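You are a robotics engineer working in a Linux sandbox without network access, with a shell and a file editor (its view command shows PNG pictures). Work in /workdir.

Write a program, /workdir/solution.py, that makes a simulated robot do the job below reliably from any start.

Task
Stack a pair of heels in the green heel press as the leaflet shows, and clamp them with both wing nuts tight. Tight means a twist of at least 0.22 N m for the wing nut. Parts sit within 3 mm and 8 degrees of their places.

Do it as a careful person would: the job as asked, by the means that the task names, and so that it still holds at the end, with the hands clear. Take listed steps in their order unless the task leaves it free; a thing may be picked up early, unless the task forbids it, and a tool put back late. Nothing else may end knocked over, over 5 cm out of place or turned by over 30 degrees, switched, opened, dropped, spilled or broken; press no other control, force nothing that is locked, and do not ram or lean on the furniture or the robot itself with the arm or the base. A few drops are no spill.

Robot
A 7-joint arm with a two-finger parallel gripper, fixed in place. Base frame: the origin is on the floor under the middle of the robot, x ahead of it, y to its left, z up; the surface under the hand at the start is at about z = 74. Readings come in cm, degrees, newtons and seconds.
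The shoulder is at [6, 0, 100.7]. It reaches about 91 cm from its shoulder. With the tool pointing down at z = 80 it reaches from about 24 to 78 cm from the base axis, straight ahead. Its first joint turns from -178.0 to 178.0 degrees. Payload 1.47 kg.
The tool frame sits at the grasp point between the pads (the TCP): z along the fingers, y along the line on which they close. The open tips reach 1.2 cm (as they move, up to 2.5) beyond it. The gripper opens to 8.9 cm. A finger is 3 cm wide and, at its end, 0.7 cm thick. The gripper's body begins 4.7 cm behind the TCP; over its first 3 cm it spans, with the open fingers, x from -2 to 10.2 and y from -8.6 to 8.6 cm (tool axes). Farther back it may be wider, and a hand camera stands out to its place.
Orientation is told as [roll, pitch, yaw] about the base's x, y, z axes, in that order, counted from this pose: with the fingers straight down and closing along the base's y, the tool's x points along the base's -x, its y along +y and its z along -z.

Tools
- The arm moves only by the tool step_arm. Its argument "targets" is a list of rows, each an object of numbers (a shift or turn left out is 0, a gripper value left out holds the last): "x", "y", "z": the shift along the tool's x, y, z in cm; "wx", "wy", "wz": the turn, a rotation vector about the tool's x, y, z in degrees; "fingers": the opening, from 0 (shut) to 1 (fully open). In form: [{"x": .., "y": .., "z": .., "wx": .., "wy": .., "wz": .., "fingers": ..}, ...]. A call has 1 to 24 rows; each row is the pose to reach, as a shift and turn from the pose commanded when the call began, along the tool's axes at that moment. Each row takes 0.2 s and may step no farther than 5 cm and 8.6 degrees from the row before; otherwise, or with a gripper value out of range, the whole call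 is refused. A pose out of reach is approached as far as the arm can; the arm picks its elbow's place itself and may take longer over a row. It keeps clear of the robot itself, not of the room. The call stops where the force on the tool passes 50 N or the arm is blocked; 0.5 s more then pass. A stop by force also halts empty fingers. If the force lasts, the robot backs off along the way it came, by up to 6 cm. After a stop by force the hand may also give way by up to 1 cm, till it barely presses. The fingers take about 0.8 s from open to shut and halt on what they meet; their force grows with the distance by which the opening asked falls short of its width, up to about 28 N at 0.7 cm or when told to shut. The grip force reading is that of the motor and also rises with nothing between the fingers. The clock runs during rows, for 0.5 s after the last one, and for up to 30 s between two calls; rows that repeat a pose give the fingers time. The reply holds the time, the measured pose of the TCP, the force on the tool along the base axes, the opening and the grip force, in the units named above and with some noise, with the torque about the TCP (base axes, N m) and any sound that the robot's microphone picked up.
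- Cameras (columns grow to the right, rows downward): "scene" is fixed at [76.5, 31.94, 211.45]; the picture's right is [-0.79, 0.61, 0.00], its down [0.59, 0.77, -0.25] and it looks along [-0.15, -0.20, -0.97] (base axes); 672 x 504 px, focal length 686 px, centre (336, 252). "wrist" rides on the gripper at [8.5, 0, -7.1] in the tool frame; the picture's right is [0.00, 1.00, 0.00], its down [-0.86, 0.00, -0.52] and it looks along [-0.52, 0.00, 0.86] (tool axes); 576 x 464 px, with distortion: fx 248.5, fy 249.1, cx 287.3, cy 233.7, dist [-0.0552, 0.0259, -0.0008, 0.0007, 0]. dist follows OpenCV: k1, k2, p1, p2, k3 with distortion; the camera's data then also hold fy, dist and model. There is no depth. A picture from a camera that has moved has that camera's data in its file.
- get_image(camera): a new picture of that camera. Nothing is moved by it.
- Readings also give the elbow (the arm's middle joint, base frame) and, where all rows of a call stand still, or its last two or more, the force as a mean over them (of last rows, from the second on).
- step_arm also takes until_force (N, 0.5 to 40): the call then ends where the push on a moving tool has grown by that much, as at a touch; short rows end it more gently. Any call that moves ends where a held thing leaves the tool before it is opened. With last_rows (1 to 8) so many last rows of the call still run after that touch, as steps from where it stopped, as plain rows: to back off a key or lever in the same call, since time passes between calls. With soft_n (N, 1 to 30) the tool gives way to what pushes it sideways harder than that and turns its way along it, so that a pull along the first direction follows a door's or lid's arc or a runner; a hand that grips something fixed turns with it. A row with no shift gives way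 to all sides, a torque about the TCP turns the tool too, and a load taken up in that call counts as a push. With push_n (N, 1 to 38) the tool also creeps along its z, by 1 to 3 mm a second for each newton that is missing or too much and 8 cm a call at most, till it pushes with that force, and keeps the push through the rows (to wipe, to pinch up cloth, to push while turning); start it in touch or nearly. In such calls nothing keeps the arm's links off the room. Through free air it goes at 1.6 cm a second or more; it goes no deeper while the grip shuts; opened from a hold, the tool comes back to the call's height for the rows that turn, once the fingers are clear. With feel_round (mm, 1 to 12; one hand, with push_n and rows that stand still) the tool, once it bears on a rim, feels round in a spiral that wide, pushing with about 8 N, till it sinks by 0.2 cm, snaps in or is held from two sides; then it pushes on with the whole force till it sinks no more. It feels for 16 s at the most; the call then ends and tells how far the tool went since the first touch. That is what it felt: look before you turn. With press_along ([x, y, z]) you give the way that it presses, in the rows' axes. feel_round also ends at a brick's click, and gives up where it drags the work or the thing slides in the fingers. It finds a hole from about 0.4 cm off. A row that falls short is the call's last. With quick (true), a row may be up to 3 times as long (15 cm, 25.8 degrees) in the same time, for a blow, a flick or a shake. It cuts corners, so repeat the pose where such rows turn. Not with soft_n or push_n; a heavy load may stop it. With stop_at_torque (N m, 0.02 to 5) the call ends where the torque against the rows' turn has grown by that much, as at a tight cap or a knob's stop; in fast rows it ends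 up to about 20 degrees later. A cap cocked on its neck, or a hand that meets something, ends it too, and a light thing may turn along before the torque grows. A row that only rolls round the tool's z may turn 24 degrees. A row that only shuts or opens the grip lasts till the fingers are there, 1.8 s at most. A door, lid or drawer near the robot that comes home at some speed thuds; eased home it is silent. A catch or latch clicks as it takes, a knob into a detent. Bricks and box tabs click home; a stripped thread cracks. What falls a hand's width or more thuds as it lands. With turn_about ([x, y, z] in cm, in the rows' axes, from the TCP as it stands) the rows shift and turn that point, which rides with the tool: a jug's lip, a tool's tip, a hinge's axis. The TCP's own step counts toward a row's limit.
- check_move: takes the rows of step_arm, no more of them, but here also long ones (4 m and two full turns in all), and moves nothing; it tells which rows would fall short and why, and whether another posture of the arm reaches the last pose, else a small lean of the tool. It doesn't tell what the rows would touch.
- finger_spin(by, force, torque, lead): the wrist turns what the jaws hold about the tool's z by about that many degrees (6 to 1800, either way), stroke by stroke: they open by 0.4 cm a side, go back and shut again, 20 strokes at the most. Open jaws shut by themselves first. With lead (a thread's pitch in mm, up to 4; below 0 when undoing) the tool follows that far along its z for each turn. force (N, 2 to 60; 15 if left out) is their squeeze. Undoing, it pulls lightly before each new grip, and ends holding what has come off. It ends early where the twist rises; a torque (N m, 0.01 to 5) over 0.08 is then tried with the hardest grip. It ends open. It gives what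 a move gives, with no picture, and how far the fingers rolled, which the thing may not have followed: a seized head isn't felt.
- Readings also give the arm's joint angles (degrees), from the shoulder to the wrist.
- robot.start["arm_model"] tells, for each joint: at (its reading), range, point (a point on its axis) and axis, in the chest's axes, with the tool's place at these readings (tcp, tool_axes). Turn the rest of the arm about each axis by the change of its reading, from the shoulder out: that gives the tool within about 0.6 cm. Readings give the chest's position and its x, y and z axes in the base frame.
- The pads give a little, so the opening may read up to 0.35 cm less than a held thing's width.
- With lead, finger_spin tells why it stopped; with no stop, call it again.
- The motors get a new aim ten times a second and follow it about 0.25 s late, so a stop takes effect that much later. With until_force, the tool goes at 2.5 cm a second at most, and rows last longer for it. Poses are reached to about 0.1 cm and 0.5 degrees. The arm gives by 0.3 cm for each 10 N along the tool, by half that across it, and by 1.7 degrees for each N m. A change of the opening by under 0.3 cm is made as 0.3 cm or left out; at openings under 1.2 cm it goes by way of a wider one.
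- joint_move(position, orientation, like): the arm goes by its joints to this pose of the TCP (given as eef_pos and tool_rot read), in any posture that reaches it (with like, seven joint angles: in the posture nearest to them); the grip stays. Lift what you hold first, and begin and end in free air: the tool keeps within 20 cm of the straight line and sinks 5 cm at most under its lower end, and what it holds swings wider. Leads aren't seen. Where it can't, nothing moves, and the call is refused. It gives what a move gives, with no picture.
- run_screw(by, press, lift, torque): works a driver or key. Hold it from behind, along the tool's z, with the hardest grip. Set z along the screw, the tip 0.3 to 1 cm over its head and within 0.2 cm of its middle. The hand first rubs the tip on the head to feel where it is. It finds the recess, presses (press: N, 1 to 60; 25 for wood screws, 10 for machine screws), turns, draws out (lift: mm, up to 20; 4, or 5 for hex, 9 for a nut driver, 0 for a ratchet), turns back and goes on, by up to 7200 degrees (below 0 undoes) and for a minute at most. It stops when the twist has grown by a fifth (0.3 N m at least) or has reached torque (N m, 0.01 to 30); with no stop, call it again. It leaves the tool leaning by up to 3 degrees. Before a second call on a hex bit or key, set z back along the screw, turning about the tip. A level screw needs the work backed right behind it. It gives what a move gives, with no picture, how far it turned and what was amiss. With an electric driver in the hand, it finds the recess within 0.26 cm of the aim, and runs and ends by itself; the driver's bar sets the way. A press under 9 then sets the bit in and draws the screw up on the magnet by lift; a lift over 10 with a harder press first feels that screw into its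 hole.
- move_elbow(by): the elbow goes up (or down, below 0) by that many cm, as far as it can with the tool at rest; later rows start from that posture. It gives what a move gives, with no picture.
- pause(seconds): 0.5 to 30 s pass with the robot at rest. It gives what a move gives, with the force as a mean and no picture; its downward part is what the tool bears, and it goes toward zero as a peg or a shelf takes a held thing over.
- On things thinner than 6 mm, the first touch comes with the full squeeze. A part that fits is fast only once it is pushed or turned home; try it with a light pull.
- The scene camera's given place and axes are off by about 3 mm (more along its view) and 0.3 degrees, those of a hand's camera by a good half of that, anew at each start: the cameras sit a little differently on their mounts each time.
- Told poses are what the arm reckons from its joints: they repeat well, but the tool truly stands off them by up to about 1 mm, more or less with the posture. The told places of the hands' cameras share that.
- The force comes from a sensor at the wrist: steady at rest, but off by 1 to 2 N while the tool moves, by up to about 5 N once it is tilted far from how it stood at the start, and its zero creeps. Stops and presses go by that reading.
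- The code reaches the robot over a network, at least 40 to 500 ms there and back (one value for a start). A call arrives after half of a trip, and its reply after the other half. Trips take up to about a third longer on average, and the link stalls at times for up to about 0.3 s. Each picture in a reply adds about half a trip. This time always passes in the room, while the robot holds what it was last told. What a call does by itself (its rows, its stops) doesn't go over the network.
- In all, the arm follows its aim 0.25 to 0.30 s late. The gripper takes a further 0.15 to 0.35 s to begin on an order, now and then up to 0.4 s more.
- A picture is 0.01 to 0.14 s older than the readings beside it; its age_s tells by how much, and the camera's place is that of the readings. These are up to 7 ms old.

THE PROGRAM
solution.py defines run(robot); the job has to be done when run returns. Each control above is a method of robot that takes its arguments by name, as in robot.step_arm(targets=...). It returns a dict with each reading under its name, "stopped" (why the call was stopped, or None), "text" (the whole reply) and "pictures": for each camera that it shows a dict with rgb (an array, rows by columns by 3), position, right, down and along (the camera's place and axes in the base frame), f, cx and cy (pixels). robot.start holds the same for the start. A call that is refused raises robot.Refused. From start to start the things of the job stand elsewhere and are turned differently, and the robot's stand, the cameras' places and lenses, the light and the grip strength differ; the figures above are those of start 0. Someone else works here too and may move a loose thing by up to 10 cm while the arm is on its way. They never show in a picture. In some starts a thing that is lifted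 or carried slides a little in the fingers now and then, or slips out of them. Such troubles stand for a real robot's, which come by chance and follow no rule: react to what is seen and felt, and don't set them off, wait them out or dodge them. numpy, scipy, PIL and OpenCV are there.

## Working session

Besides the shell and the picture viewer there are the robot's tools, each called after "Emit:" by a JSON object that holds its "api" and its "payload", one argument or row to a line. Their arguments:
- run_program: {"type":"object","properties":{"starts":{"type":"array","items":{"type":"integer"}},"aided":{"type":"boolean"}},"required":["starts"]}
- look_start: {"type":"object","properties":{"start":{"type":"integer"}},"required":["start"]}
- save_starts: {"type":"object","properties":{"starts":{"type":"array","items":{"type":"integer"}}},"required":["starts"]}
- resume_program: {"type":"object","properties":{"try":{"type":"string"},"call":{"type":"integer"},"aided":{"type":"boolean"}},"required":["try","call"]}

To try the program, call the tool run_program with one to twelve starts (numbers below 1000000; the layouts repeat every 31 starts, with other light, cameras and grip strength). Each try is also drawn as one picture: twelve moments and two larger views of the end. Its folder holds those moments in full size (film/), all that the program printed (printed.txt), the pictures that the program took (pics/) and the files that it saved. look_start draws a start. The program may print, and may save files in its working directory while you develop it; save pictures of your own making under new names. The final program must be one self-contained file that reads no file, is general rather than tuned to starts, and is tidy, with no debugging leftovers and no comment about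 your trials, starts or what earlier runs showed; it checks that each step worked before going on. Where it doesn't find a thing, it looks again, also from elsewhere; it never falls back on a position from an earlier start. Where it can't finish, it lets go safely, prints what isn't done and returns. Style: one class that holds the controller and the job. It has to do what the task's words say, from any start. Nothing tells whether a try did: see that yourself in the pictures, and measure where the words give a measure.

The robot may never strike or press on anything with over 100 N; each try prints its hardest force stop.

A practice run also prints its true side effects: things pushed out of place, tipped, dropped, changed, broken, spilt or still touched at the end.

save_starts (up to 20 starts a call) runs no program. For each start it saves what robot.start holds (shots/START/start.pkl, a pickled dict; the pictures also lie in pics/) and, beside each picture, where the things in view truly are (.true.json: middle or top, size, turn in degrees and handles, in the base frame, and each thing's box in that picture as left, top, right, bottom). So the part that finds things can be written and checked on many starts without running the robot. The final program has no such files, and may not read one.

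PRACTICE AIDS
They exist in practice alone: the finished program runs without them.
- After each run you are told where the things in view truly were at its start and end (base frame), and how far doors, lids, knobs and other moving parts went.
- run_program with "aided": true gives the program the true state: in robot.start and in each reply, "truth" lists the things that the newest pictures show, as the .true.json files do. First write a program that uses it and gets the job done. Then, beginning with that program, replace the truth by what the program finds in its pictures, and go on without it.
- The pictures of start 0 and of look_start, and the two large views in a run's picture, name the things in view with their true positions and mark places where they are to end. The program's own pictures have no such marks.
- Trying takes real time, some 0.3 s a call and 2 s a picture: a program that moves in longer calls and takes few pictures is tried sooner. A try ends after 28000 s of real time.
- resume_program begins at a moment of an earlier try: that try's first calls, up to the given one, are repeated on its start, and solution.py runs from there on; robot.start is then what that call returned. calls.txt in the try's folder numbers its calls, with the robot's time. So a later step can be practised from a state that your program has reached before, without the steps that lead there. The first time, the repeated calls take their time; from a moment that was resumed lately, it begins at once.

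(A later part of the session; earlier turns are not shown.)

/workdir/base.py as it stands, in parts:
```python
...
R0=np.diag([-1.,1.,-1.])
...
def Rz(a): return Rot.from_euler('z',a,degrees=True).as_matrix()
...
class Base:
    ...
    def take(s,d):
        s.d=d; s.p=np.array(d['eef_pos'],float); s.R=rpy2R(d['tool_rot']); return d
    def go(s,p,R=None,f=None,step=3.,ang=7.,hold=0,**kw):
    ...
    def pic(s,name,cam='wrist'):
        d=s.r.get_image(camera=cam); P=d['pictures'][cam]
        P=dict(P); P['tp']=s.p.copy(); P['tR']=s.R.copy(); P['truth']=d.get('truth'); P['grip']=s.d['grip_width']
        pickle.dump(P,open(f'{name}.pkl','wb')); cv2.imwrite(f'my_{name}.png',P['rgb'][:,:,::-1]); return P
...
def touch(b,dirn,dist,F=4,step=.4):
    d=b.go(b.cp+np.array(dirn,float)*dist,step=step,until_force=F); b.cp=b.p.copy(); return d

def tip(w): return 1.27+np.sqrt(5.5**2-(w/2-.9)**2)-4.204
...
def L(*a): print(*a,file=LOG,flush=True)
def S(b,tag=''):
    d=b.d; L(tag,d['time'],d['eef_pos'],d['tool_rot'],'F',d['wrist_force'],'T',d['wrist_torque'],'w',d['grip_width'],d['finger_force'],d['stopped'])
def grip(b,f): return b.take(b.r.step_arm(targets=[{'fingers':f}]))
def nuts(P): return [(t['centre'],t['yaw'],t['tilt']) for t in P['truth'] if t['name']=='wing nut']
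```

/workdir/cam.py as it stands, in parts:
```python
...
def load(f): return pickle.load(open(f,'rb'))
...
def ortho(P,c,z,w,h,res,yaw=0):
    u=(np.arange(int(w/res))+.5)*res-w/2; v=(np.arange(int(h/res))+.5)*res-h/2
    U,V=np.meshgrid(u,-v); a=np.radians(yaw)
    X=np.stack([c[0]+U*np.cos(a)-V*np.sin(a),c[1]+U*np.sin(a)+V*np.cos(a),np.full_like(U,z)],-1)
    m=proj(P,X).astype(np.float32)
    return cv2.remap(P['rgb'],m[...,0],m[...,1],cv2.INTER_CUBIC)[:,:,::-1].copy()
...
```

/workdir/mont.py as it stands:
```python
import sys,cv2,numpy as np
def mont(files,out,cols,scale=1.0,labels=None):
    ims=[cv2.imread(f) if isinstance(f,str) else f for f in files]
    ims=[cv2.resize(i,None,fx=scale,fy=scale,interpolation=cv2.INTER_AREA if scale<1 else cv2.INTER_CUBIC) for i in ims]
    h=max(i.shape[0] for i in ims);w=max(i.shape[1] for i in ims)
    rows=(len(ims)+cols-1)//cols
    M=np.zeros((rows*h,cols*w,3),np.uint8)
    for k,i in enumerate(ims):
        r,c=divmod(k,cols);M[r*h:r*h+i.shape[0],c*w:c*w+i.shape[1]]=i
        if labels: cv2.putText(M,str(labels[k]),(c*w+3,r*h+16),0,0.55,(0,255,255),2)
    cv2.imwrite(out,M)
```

```bash
cd /workdir; d=runs/006_start4; cat $d/log.txt; tail -3 $d/calls.txt; python3 -c "
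from mont import *
d='$d/'
mont([cv2.imread(d+f'my_n{k}.png')[130:400,140:440] for k in (0,2,3,4,5,6,7,8,9,10)],'v/a.png',5,1.3)"
```

```text
grip 7.0 [48.51, 24.37, 76.57] [-0.3, 0.1, -94.0] F [-0.1, 0.0, 0.3] T [0.01, 0.01, 0.0] w 4.35 28.2 None
[([77.7, 8.0, 74.8], -154.0, 90), ([48.7, 24.6, 74.8], -90.0, 90)]
ik [ 53.92035898  45.84357349   1.97718081 140.66600097  53.06451213
 -64.95174692   5.        ]
 20.2 [46.97, 24.39, 82.67] [-0.1, 59.9, 180.0] F [-0.8, -0.3, 0.2] T [0.0, -0.05, 0.05] w 5.64 0.0 None
 23.8 [46.99, 24.34, 76.72] [0.0, 60.0, 179.9] F [-0.7, -0.2, 0.0] T [-0.02, -0.05, 0.04] w 5.64 0.0 None
grip 26.4 [46.97, 24.32, 76.71] [0.0, 59.9, 180.0] F [-0.8, -0.4, 0.2] T [-0.01, -0.05, 0.06] w 4.24 27.7 None
ik [20.88352605 43.73275527  3.90396203 86.85506106  9.44318311 77.27933917
 20.        ] [1.81741722e+00 6.00895105e-17 2.96225605e+00] [-2.22044605e-16  0.00000000e+00  1.00000000e+00]
 35.4 [50.31, 24.67, 83.04] [-0.1, -29.7, -179.8] F [0.1, 0.5, -0.4] T [-0.05, 0.03, 0.03] w 4.24 27.2 None
down 39.2 [50.31, 24.68, 77.15] [0.1, -29.9, -179.9] F [-0.1, 0.3, 0.8] T [-0.04, -0.02, 0.03] w 4.24 27.3 stopped in row 4: the force on the tool changed by as much as was asked; the commanded pose now lies on the row's line, as far along as the tool got
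[50.31741722 24.7        76.96225605]
[([77.7, 8.0, 74.8], -154.0, 90), ([48.4, 24.8, 75.2], -73.0, 0)]
grip 49.0 [48.51, 24.77, 76.82] [-0.2, 0.0, 179.9] F [-0.3, 0.0, 0.3] T [-0.01, -0.06, 0.0] w 4.24 27.2 None
 55.9 [51.41, 3.63, 85.99] [0.1, 0.0, -179.9] F [-0.1, 0.3, -0.1] T [-0.04, -0.03, 0.0] w 4.24 27.6 None
on stud 58.4 [51.45, 3.63, 85.49] [0.1, 0.0, -179.9] F [-0.2, 0.6, 0.8] T [-0.05, -0.01, 0.0] w 4.24 27.4 stopped in row 5: the force on the tool changed by as much as was asked; the commanded pose now lies on the row's line, as far along as the tool got
35 56.3 s get_image
36 58.4 s step_arm
37 58.7 s get_image
```

View /workdir/v/a.png

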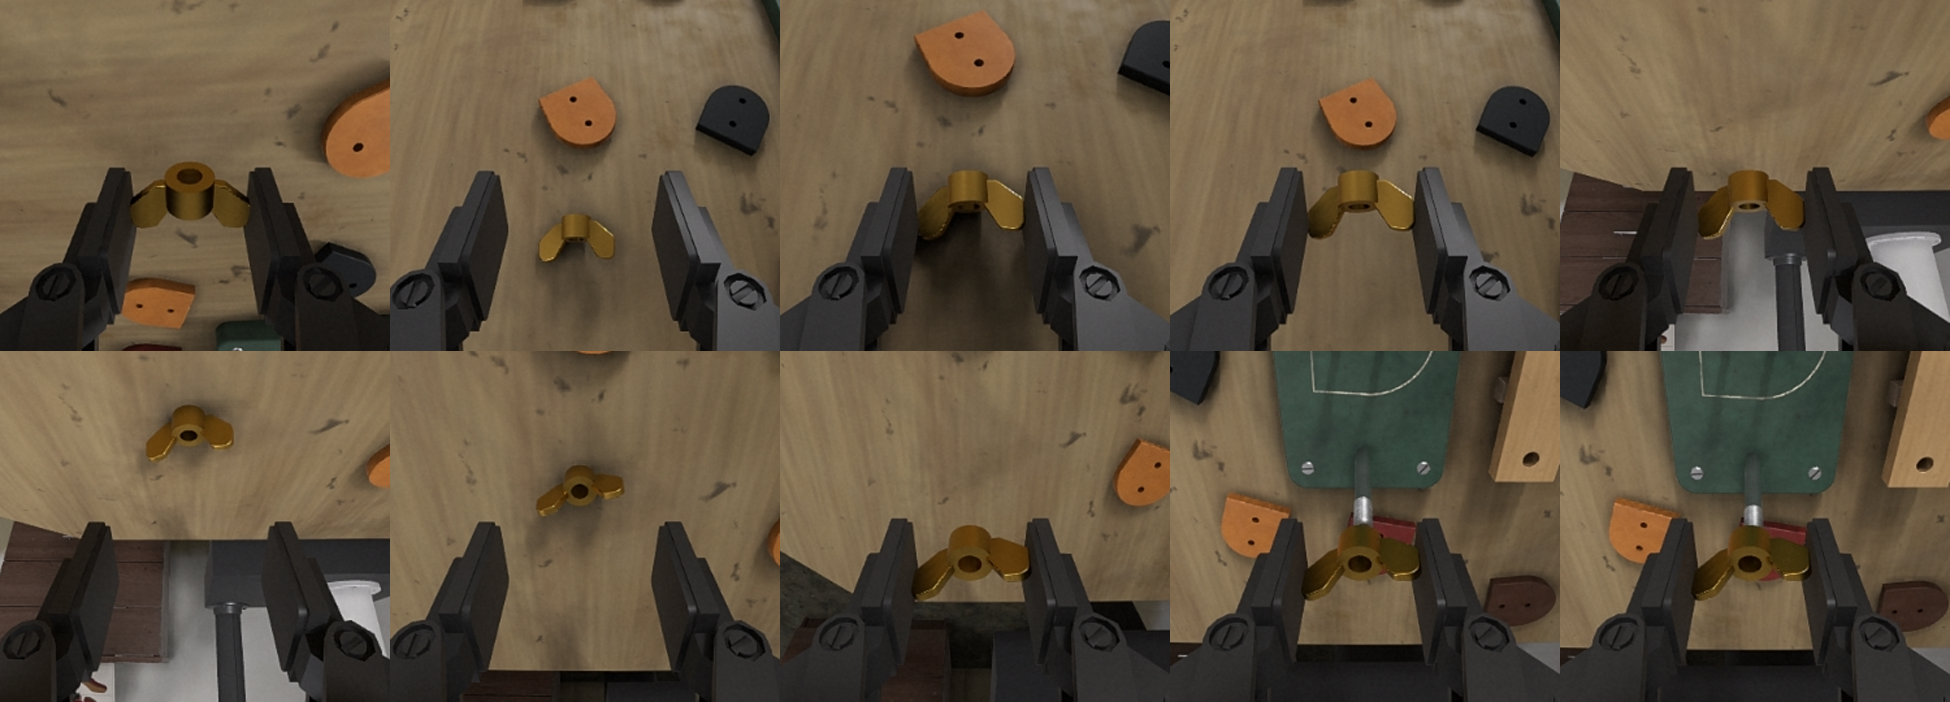

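```bash
cd /workdir; cat base.py > solution.py; cat >> solution.py <<'E'
def run(robot):
    b=Base.__new__(Base); b.r=robot; b.take(robot.pause(seconds=.5)); b.cp=b.p.copy(); b.cR=b.R.copy(); S(b); L(b.d['text'])
    b.take(robot.step_arm(targets=[{}]*5,push_n=6)); S(b,'push')
    for k in range(3):
        b.take(robot.step_arm(targets=[{'wz':15.*i} for i in (1,2,3)],push_n=6)); S(b,'turn')
    L(nuts(b.pic('t0')))
    for k in range(3):
        b.take(robot.finger_spin(by=720,lead=1.25,torque=.3)); S(b,'spin'); L(b.d['text']); L(nuts(b.pic(f't{k+1}')))
E
```

```text
(no output)
```

Emit:
{"api": "resume_program", "payload": {
  "try": "runs/006_start4",
  "call": 37,
  "aided": true
}}

```text
start 4: the program ran to its end; ended at 184 s after 12 calls; force stops 0; side effects: none; picture: runs/007_start4/film.png
truly, at the start (base frame, cm): dark lift middle [86.3, 5.6, 74.4], turned -23.0 degrees; dark lift middle [36.8, -10.3, 74.4], turned -177.0 degrees; pale lift middle [73.0, 26.3, 74.4], turned 180.0 degrees; pale lift middle [72.9, 16.7, 74.4], turned 53.0 degrees; oxblood lift middle [43.2, 2.5, 74.4], turned 78.0 degrees; oxblood lift middle [83.2, 27.3, 74.4], turned -64.0 degrees; tan lift middle [44.8, 11.4, 74.4], turned 72.0 degrees; tan lift middle [57.1, 24.3, 74.4], turned 118.0 degrees; rubber top piece middle [81.8, -3.6, 74.4], turned -18.0 degrees; rubber top piece middle [57.2, 13.5, 74.4], turned -121.0 degrees; wooden caul middle [62.0, -6.2, 75.8], turned 180.0 degrees; pressure bar middle [62.0, -12.3, 75.6], turned 180.0 degrees; wing nut middle [77.7, 8.0, 74.8], turned -154.0 degrees; wing nut middle [48.5, 24.7, 74.8], turned -4.0 degrees; leaflet middle [62.0, -24.6, 87.3], turned 180.0 degrees; bar rest middle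 [62.0, -9.0, 74.6], turned 180.0 degrees
truly, at the end (base frame, cm): dark lift middle [86.3, 5.6, 74.4], turned -23.0 degrees; dark lift middle [36.8, -10.3, 74.4], turned -177.0 degrees; pale lift middle [73.0, 26.3, 74.4], turned 180.0 degrees; pale lift middle [72.9, 16.7, 74.4], turned 53.0 degrees; oxblood lift middle [43.2, 2.5, 74.4], turned 78.0 degrees; oxblood lift middle [83.2, 27.3, 74.4], turned -64.0 degrees; tan lift middle [44.8, 11.4, 74.4], turned 72.0 degrees; tan lift middle [57.1, 24.3, 74.4], turned 118.0 degrees; rubber top piece middle [81.8, -3.6, 74.4], turned -18.0 degrees; rubber top piece middle [57.2, 13.5, 74.4], turned -121.0 degrees; wooden caul middle [62.0, -6.2, 75.8], turned 180.0 degrees; pressure bar middle [62.0, -12.3, 75.6], turned 180.0 degrees; wing nut middle [77.7, 8.0, 74.8], turned -154.0 degrees; wing nut middle [51.5, 3.5, 83.4], turned 18.0 degrees; bar rest middle [62.0, -9.0, 74.6], turned 180.0 degrees; leaflet middle [62.0, -24.6, 87.3], turned 180.0 degrees
```

```bash
cd /workdir; d=runs/007_start4; grep -vE '^(eef_pos|tool_rot|wrist_|grip_w|finger_f|elbow|chest|time)' $d/log.txt;  python3 -c "
from mont import *
d='$d/'
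mont([cv2.imread(d+f'my_t{k}.png')[130:400,140:440] for k in range(4)],'v/a.png',4,1.3)"
```

```text
 60.3 [51.46, 3.62, 85.49] [0.1, 0.0, -179.9] F [-0.1, 0.4, 0.7] T [-0.03, -0.02, 0.0] w 4.24 26.9 None
mean force: [-0.07, 0.45, 0.57]
joint angles: [2.2, 6.4, 2.4, 129.2, -0.6, 44.4, 4.9]
push 62.3 [51.48, 3.62, 85.48] [0.1, 0.2, -179.9] F [-1.0, 0.9, 5.3] T [-0.03, -0.02, 0.0] w 4.24 27.0 None
turn 63.9 [51.54, 3.62, 85.49] [-0.4, 0.1, 135.2] F [0.8, 0.0, 4.2] T [-0.04, -0.04, 0.0] w 4.24 27.0 None
turn 65.4 [51.54, 3.51, 85.23] [-0.1, 0.1, 89.7] F [4.0, -1.7, -0.1] T [-0.03, -0.1, 0.0] w 4.21 27.1 None
turn 67.1 [51.39, 3.4, 84.8] [-0.2, -0.1, 50.1] F [-5.3, -1.4, -0.5] T [0.01, 0.0, -0.96] w 2.97 27.0 stopped in row 3: the held thing left the tool; the commanded pose is now the measured one
[([77.7, 8.0, 74.8], -154.0, 90), ([51.5, 3.5, 83.5], -171.0, 0)]
spin 91.1 [51.21, 3.31, 84.79] [1.6, 1.0, -140.6] F [0.6, -0.5, 0.9] T [0.01, 0.0, -0.01] w 1.65 27.0 the grip shut on nothing
mean force: [0.41, -0.39, 0.81]
joint angles: [0.1, 5.9, 4.4, 131.8, -1.8, 40.7, -33.6]
fingers rolled: 0.0
strokes: 0
stopped: the grip shut on nothing
[([77.7, 8.0, 74.8], -154.0, 90), ([51.5, 3.5, 83.5], -159.0, 0)]
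spin 132.7 [51.62, 3.56, 84.57] [-1.3, -0.5, 39.0] F [-0.3, 0.0, 0.1] T [0.0, -0.05, -0.01] w 2.48 0.0 None
mean force: [-0.37, 0.11, 0.13]
joint angles: [11.4, 7.1, -6.7, 130.4, 0.1, 41.3, 145.6]
fingers rolled: 720.0
strokes: 5
[([77.7, 8.0, 74.8], -154.0, 90), ([51.5, 3.5, 83.4], 19.0, 0)]
spin 183.2 [51.52, 3.48, 84.33] [-1.1, 0.3, 38.5] F [-0.6, 0.3, 0.3] T [-0.03, -0.09, 0.01] w 2.48 0.1 None
mean force: [-0.41, 0.29, 0.33]
joint angles: [12.2, 7.7, -7.6, 130.0, -0.1, 42.0, 146.3]
fingers rolled: 720.0
strokes: 5
[([77.7, 8.0, 74.8], -154.0, 90), ([51.5, 3.5, 83.4], 18.0, 0)]
```

View /workdir/v/a.png

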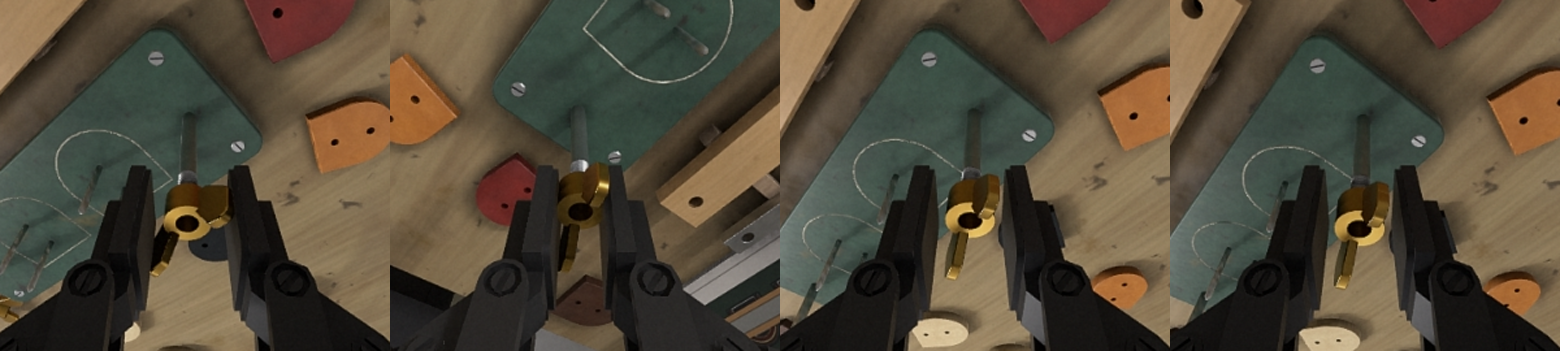

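```bash
cd /workdir; tail -3 runs/007_start4/calls.txt; cat base.py > solution.py; cat >> solution.py <<'E'
def run(robot):
    b=Base.__new__(Base); b.r=robot; b.take(robot.pause(seconds=.5)); b.cp=b.p.copy(); b.cR=b.R.copy(); S(b)
    b.go([51.45,3.55,85.2],Rz(20)@R0); S(b); grip(b,0); S(b,'grip')
    touch(b,[0,0,1],.3,F=4,step=.1); S(b,'pull'); L(nuts(b.pic('t0')))
    touch(b,[0,0,-1],.8,F=8,step=.1); S(b,'push'); L(nuts(b.pic('t1')))
    for j in range(3):
        grip(b,2.7/8.89); b.take(robot.step_arm(targets=[{'wz':-20.*i} for i in range(1,10)])); grip(b,0); S(b,'regrip')
        for k in range(4):
            b.take(robot.step_arm(targets=[{'wz':15.*i} for i in (1,2,3)],push_n=10,stop_at_torque=.4)); S(b,'turn')
        L(nuts(b.pic(f't{j+2}')))
    b.cp=b.p.copy(); b.cR=b.R.copy()
    touch(b,[0,0,1],.8,F=15,step=.1); S(b,'pull'); L(nuts(b.pic('t5')))
E
```

```text
47 133.1 s get_image
48 183.2 s finger_spin
49 183.6 s get_image
```

Emit:
{"api": "resume_program", "payload": {
  "try": "runs/007_start4",
  "call": 49,
  "aided": true
}}

```text
start 4: the program ran to its end; ended at 236 s after 33 calls; force stops 0; side effects: hp nut1 is still touched; picture: runs/008_start4/film.png
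truly, at the start (base frame, cm): dark lift middle [86.3, 5.6, 74.4], turned -23.0 degrees; dark lift middle [36.8, -10.3, 74.4], turned -177.0 degrees; pale lift middle [73.0, 26.3, 74.4], turned 180.0 degrees; pale lift middle [72.9, 16.7, 74.4], turned 53.0 degrees; oxblood lift middle [43.2, 2.5, 74.4], turned 78.0 degrees; oxblood lift middle [83.2, 27.3, 74.4], turned -64.0 degrees; tan lift middle [44.8, 11.4, 74.4], turned 72.0 degrees; tan lift middle [57.1, 24.3, 74.4], turned 118.0 degrees; rubber top piece middle [81.8, -3.6, 74.4], turned -18.0 degrees; rubber top piece middle [57.2, 13.5, 74.4], turned -121.0 degrees; wooden caul middle [62.0, -6.2, 75.8], turned 180.0 degrees; pressure bar middle [62.0, -12.3, 75.6], turned 180.0 degrees; wing nut middle [77.7, 8.0, 74.8], turned -154.0 degrees; wing nut middle [48.5, 24.7, 74.8], turned -4.0 degrees; leaflet middle [62.0, -24.6, 87.3], turned 180.0 degrees; bar rest middle [62.0, -9.0, 74.6], turned 180.0 degrees
truly, at the end (base frame, cm): dark lift middle [86.3, 5.6, 74.4], turned -23.0 degrees; dark lift middle [36.8, -10.3, 74.4], turned -177.0 degrees; pale lift middle [73.0, 26.3, 74.4], turned 180.0 degrees; pale lift middle [72.9, 16.7, 74.4], turned 53.0 degrees; oxblood lift middle [43.2, 2.5, 74.4], turned 78.0 degrees; oxblood lift middle [83.2, 27.3, 74.4], turned -64.0 degrees; tan lift middle [44.8, 11.4, 74.4], turned 72.0 degrees; tan lift middle [57.1, 24.3, 74.4], turned 118.0 degrees; rubber top piece middle [81.8, -3.6, 74.4], turned -18.0 degrees; rubber top piece middle [57.2, 13.5, 74.4], turned -121.0 degrees; wooden caul middle [62.0, -6.2, 75.8], turned 180.0 degrees; pressure bar middle [62.0, -12.3, 75.6], turned 180.0 degrees; wing nut middle [77.7, 8.0, 74.8], turned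 -154.0 degrees; wing nut middle [51.5, 3.5, 83.4], turned 0.0 degrees; bar rest middle [62.0, -9.0, 74.6], turned 180.0 degrees; leaflet middle [62.0, -24.6, 87.3], turned 180.0 degrees
```

```bash
cd /workdir; d=$(ls -d runs/* | tail -1); echo $d; cut -c1-170 $d/log.txt
```

```text
runs/008_start4
 185.1 [51.54, 3.47, 84.32] [-1.1, 0.3, 38.5] F [-0.6, 0.3, 0.4] T [-0.03, -0.1, 0.01] w 2.48 0.1 None
 186.7 [51.46, 3.57, 85.23] [0.2, -0.2, 20.1] F [-0.5, 0.3, 0.2] T [-0.03, -0.08, 0.0] w 2.48 0.1 None
grip 188.3 [51.53, 3.45, 85.23] [0.0, -0.2, 20.0] F [0.5, -2.0, 0.2] T [-0.13, -0.11, -0.02] w 1.67 27.7 None
pull 189.9 [51.53, 3.45, 85.23] [0.0, -0.2, 20.0] F [0.9, -1.9, 0.2] T [-0.12, -0.14, -0.03] w 1.67 27.9 stopped in row 3: the force on the tool changed by as much as was
[([77.7, 8.0, 74.8], -154.0, 90), ([51.5, 3.5, 83.4], 18.0, 0)]
push 192.5 [51.52, 3.45, 85.23] [0.1, -0.2, 20.1] F [0.8, -2.1, 0.3] T [-0.11, -0.1, -0.02] w 1.67 27.8 stopped in row 6: the force on the tool changed by as much as was 
[([77.7, 8.0, 74.8], -154.0, 90), ([51.5, 3.5, 83.4], 18.0, 0)]
regrip 199.2 [51.51, 3.5, 85.28] [0.3, 0.1, -160.1] F [1.5, -1.4, 0.2] T [-0.07, -0.13, -0.01] w 1.59 27.9 None
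turn 200.9 [51.55, 3.48, 85.24] [0.0, 0.2, 155.3] F [-4.6, -2.9, 11.9] T [-0.02, 0.14, 0.02] w 1.59 27.6 None
turn 202.4 [51.56, 3.49, 85.23] [-0.2, 0.1, 110.1] F [-1.8, -1.8, 8.8] T [-0.08, 0.09, 0.03] w 1.59 27.3 None
turn 204.0 [51.58, 3.49, 85.22] [-0.2, -0.2, 65.0] F [-2.1, -1.8, 9.1] T [-0.18, 0.01, 0.03] w 1.59 27.6 None
turn 205.5 [51.57, 3.49, 85.2] [-0.3, -0.5, 20.3] F [-2.4, -2.0, 8.8] T [-0.07, 0.05, 0.03] w 1.59 28.0 None
[([77.7, 8.0, 74.8], -154.0, 90), ([51.5, 3.5, 83.4], 0.0, 0)]
regrip 212.7 [51.44, 3.48, 84.63] [0.2, 0.1, -159.9] F [0.9, -1.9, 0.1] T [-0.07, -0.1, -0.01] w 1.59 27.9 None
turn 214.2 [51.47, 3.52, 84.58] [0.0, 0.2, 155.1] F [-5.1, -2.4, 12.4] T [-0.01, 0.08, 0.03] w 1.59 27.9 None
turn 215.9 [51.53, 3.57, 84.54] [-0.2, 0.1, 110.2] F [-3.1, -0.5, 9.4] T [-0.05, 0.02, 0.03] w 1.59 28.1 None
turn 217.4 [51.6, 3.56, 84.53] [-0.5, -0.2, 65.3] F [-1.3, -1.6, 8.7] T [-0.1, 0.0, 0.03] w 1.59 27.9 None
turn 219.0 [51.65, 3.52, 84.51] [0.0, -0.5, 20.2] F [0.1, -1.2, 7.5] T [-0.13, -0.18, 0.03] w 1.59 27.7 None
[([77.7, 8.0, 74.8], -154.0, 90), ([51.5, 3.5, 83.4], 0.0, 0)]
regrip 226.1 [51.57, 3.51, 84.01] [0.0, 0.1, -160.1] F [1.4, -1.6, 0.5] T [-0.07, -0.08, -0.01] w 1.57 27.8 None
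turn 227.6 [51.59, 3.46, 84.0] [-0.2, 0.3, 155.1] F [-2.5, -3.1, 10.8] T [-0.18, 0.03, 0.03] w 1.57 27.8 None
turn 229.2 [51.6, 3.46, 83.98] [-0.4, 0.1, 110.3] F [-1.7, -3.1, 9.2] T [-0.25, -0.02, 0.03] w 1.57 27.9 None
turn 230.8 [51.58, 3.46, 83.96] [-0.4, -0.1, 65.2] F [-3.7, -3.6, 10.0] T [-0.25, -0.01, 0.03] w 1.57 27.6 None
turn 232.3 [51.58, 3.47, 83.94] [-0.1, -0.3, 20.2] F [-4.8, -2.3, 10.4] T [-0.24, -0.03, 0.02] w 1.57 27.7 None
[([77.7, 8.0, 74.8], -154.0, 90), ([51.5, 3.5, 83.4], 0.0, 0)]
pull 235.5 [51.57, 3.48, 83.94] [-0.1, -0.2, 20.1] F [3.9, -1.7, -5.5] T [-0.1, -0.19, 0.02] w 1.57 27.7 None
[([77.7, 8.0, 74.8], -154.0, 90), ([51.5, 3.5, 83.4], 0.0, 0)]
```

```bash
cd /workdir
python3 - <<'E'
from cam import *
from mont import mont
import json,collections
np.set_printoptions(suppress=True,precision=2,linewidth=200)
D=collections.defaultdict(list)
for i in range(32):
  s=load(f'shots/{i}/start.pkl')
  for cam in('scene','wrist'):
    P=s['pictures'][cam]; T=json.load(open(f'shots/{i}/pics/000_{cam}.true.json'))['things']
    for t in T:
        if not any(k in t['name'] for k in('lift','rubb','caul','pressure')): continue
        c=np.array(t['centre']); z=t['foot_top_z'][1]
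        im=ortho(P,c,z,16,16,.2,t['yaw'])[:,:,::-1].astype(float)
        if (im.sum(-1)==0).mean()>0: continue
        col=np.median((im[33:47,33:47] if t['size'][0]<10 else im[37:43,5:75]).reshape(-1,3),0)
        tab=np.median(im.reshape(-1,3),0)
        l=np.log((col+8)/(tab+8)); D[t['name'],cam].append([l.mean(),l[0]-l[1],l[1]-l[2]]); l=np.log(tab+8); D['table',cam].append([l.mean(),l[0]-l[1],l[1]-l[2]])
for k in sorted(D): print(k,len(D[k]),*np.percentile(D[k],[5,25,50,75,95],axis=0).T)
P=load('runs/005_start4/g0.65.pkl'); A=[load(f'runs/004_start4/a{i}.pkl') for i in range(13)]
ims=[ortho(P,(72.9,16.7),74.8,7,7,.0125,53),ortho(A[6],(57.2,13.5),74.8,7,7,.0125,-121),ortho(A[7],(44.8,11.4),74.8,7,7,.0125,72),ortho(A[9],(44.8,11.4),74.8,7,7,.0125,72)]
for im in ims:
    for g in range(40,560,80): cv2.line(im,(g,0),(g,600),(255,255,0),1); cv2.line(im,(0,g),(600,g),(255,255,0),1)
mont([ims[0],ims[1],ims[3]],'v/a.png',3)
E
```

```text
('dark lift', 'scene') 49 [-0.67 -0.59 -0.55 -0.51 -0.47] [0.11 0.14 0.16 0.17 0.19] [-0.14 -0.11 -0.09 -0.07 -0.03]
('dark lift', 'wrist') 42 [-0.64 -0.56 -0.49 -0.42 -0.23] [0.01 0.08 0.12 0.15 0.17] [-0.19 -0.13 -0.11 -0.08 -0.  ]
('oxblood lift', 'scene') 53 [-0.54 -0.47 -0.44 -0.41 -0.34] [0.52 0.58 0.61 0.62 0.65] [-0.22 -0.21 -0.2  -0.19 -0.16]
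('oxblood lift', 'wrist') 48 [-0.55 -0.46 -0.4  -0.34  0.  ] [0.03 0.48 0.55 0.6  0.65] [-0.23 -0.21 -0.2  -0.19 -0.  ]
('pale lift', 'scene') 42 [0.32 0.35 0.37 0.41 0.51] [-0.04 -0.04 -0.03 -0.02  0.01] [-0.05 -0.04 -0.03 -0.02  0.  ]
('pale lift', 'wrist') 53 [0.01 0.34 0.37 0.41 0.51] [-0.05 -0.04 -0.03 -0.02  0.04] [-0.06 -0.05 -0.04 -0.02  0.04]
('pressure bar', 'scene') 27 [0.06 0.18 0.29 0.42 0.49] [-0.15 -0.14 -0.13 -0.08 -0.02] [-0.26 -0.24 -0.22 -0.21 -0.13]
('pressure bar', 'wrist') 29 [-0.02  0.12  0.29  0.46  0.54] [-0.15 -0.14 -0.13 -0.06  0.  ] [-0.25 -0.23 -0.21 -0.16 -0.  ]
('rubber top piece', 'scene') 28 [-1.01 -0.96 -0.91 -0.86 -0.74] [-0.22 -0.21 -0.2  -0.19 -0.16] [-0.31 -0.3  -0.29 -0.29 -0.27]
('rubber top piece', 'wrist') 50 [-1.01 -0.9  -0.82 -0.59  0.13] [-0.2  -0.19 -0.17 -0.12  0.04] [-0.32 -0.3  -0.29 -0.22  0.  ]
('table', 'scene') 274 [4.35 4.55 4.7  4.85 4.97] [0.08 0.13 0.15 0.17 0.22] [0.2  0.23 0.26 0.29 0.33]
('table', 'wrist') 295 [4.19 4.55 4.72 4.86 5.03] [0.05 0.13 0.15 0.18 0.21] [0.06 0.21 0.25 0.29 0.34]
('tan lift', 'scene') 52 [-0.11 -0.09 -0.06 -0.01  0.11] [0.16 0.27 0.28 0.29 0.3 ] [0.17 0.34 0.35 0.37 0.38]
('tan lift', 'wrist') 45 [-0.1  -0.08 -0.04 -0.    0.06] [0.22 0.25 0.26 0.27 0.29] [0.2  0.25 0.31 0.34 0.38]
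('wooden caul', 'scene') 23 [0.16 0.24 0.28 0.35 0.61] [0.03 0.05 0.06 0.07 0.22] [0.02 0.05 0.06 0.07 0.19]
('wooden caul', 'wrist') 28 [0.16 0.24 0.28 0.33 0.53] [0.   0.03 0.05 0.05 0.18] [-0.01  0.02  0.05  0.07  0.19]
```

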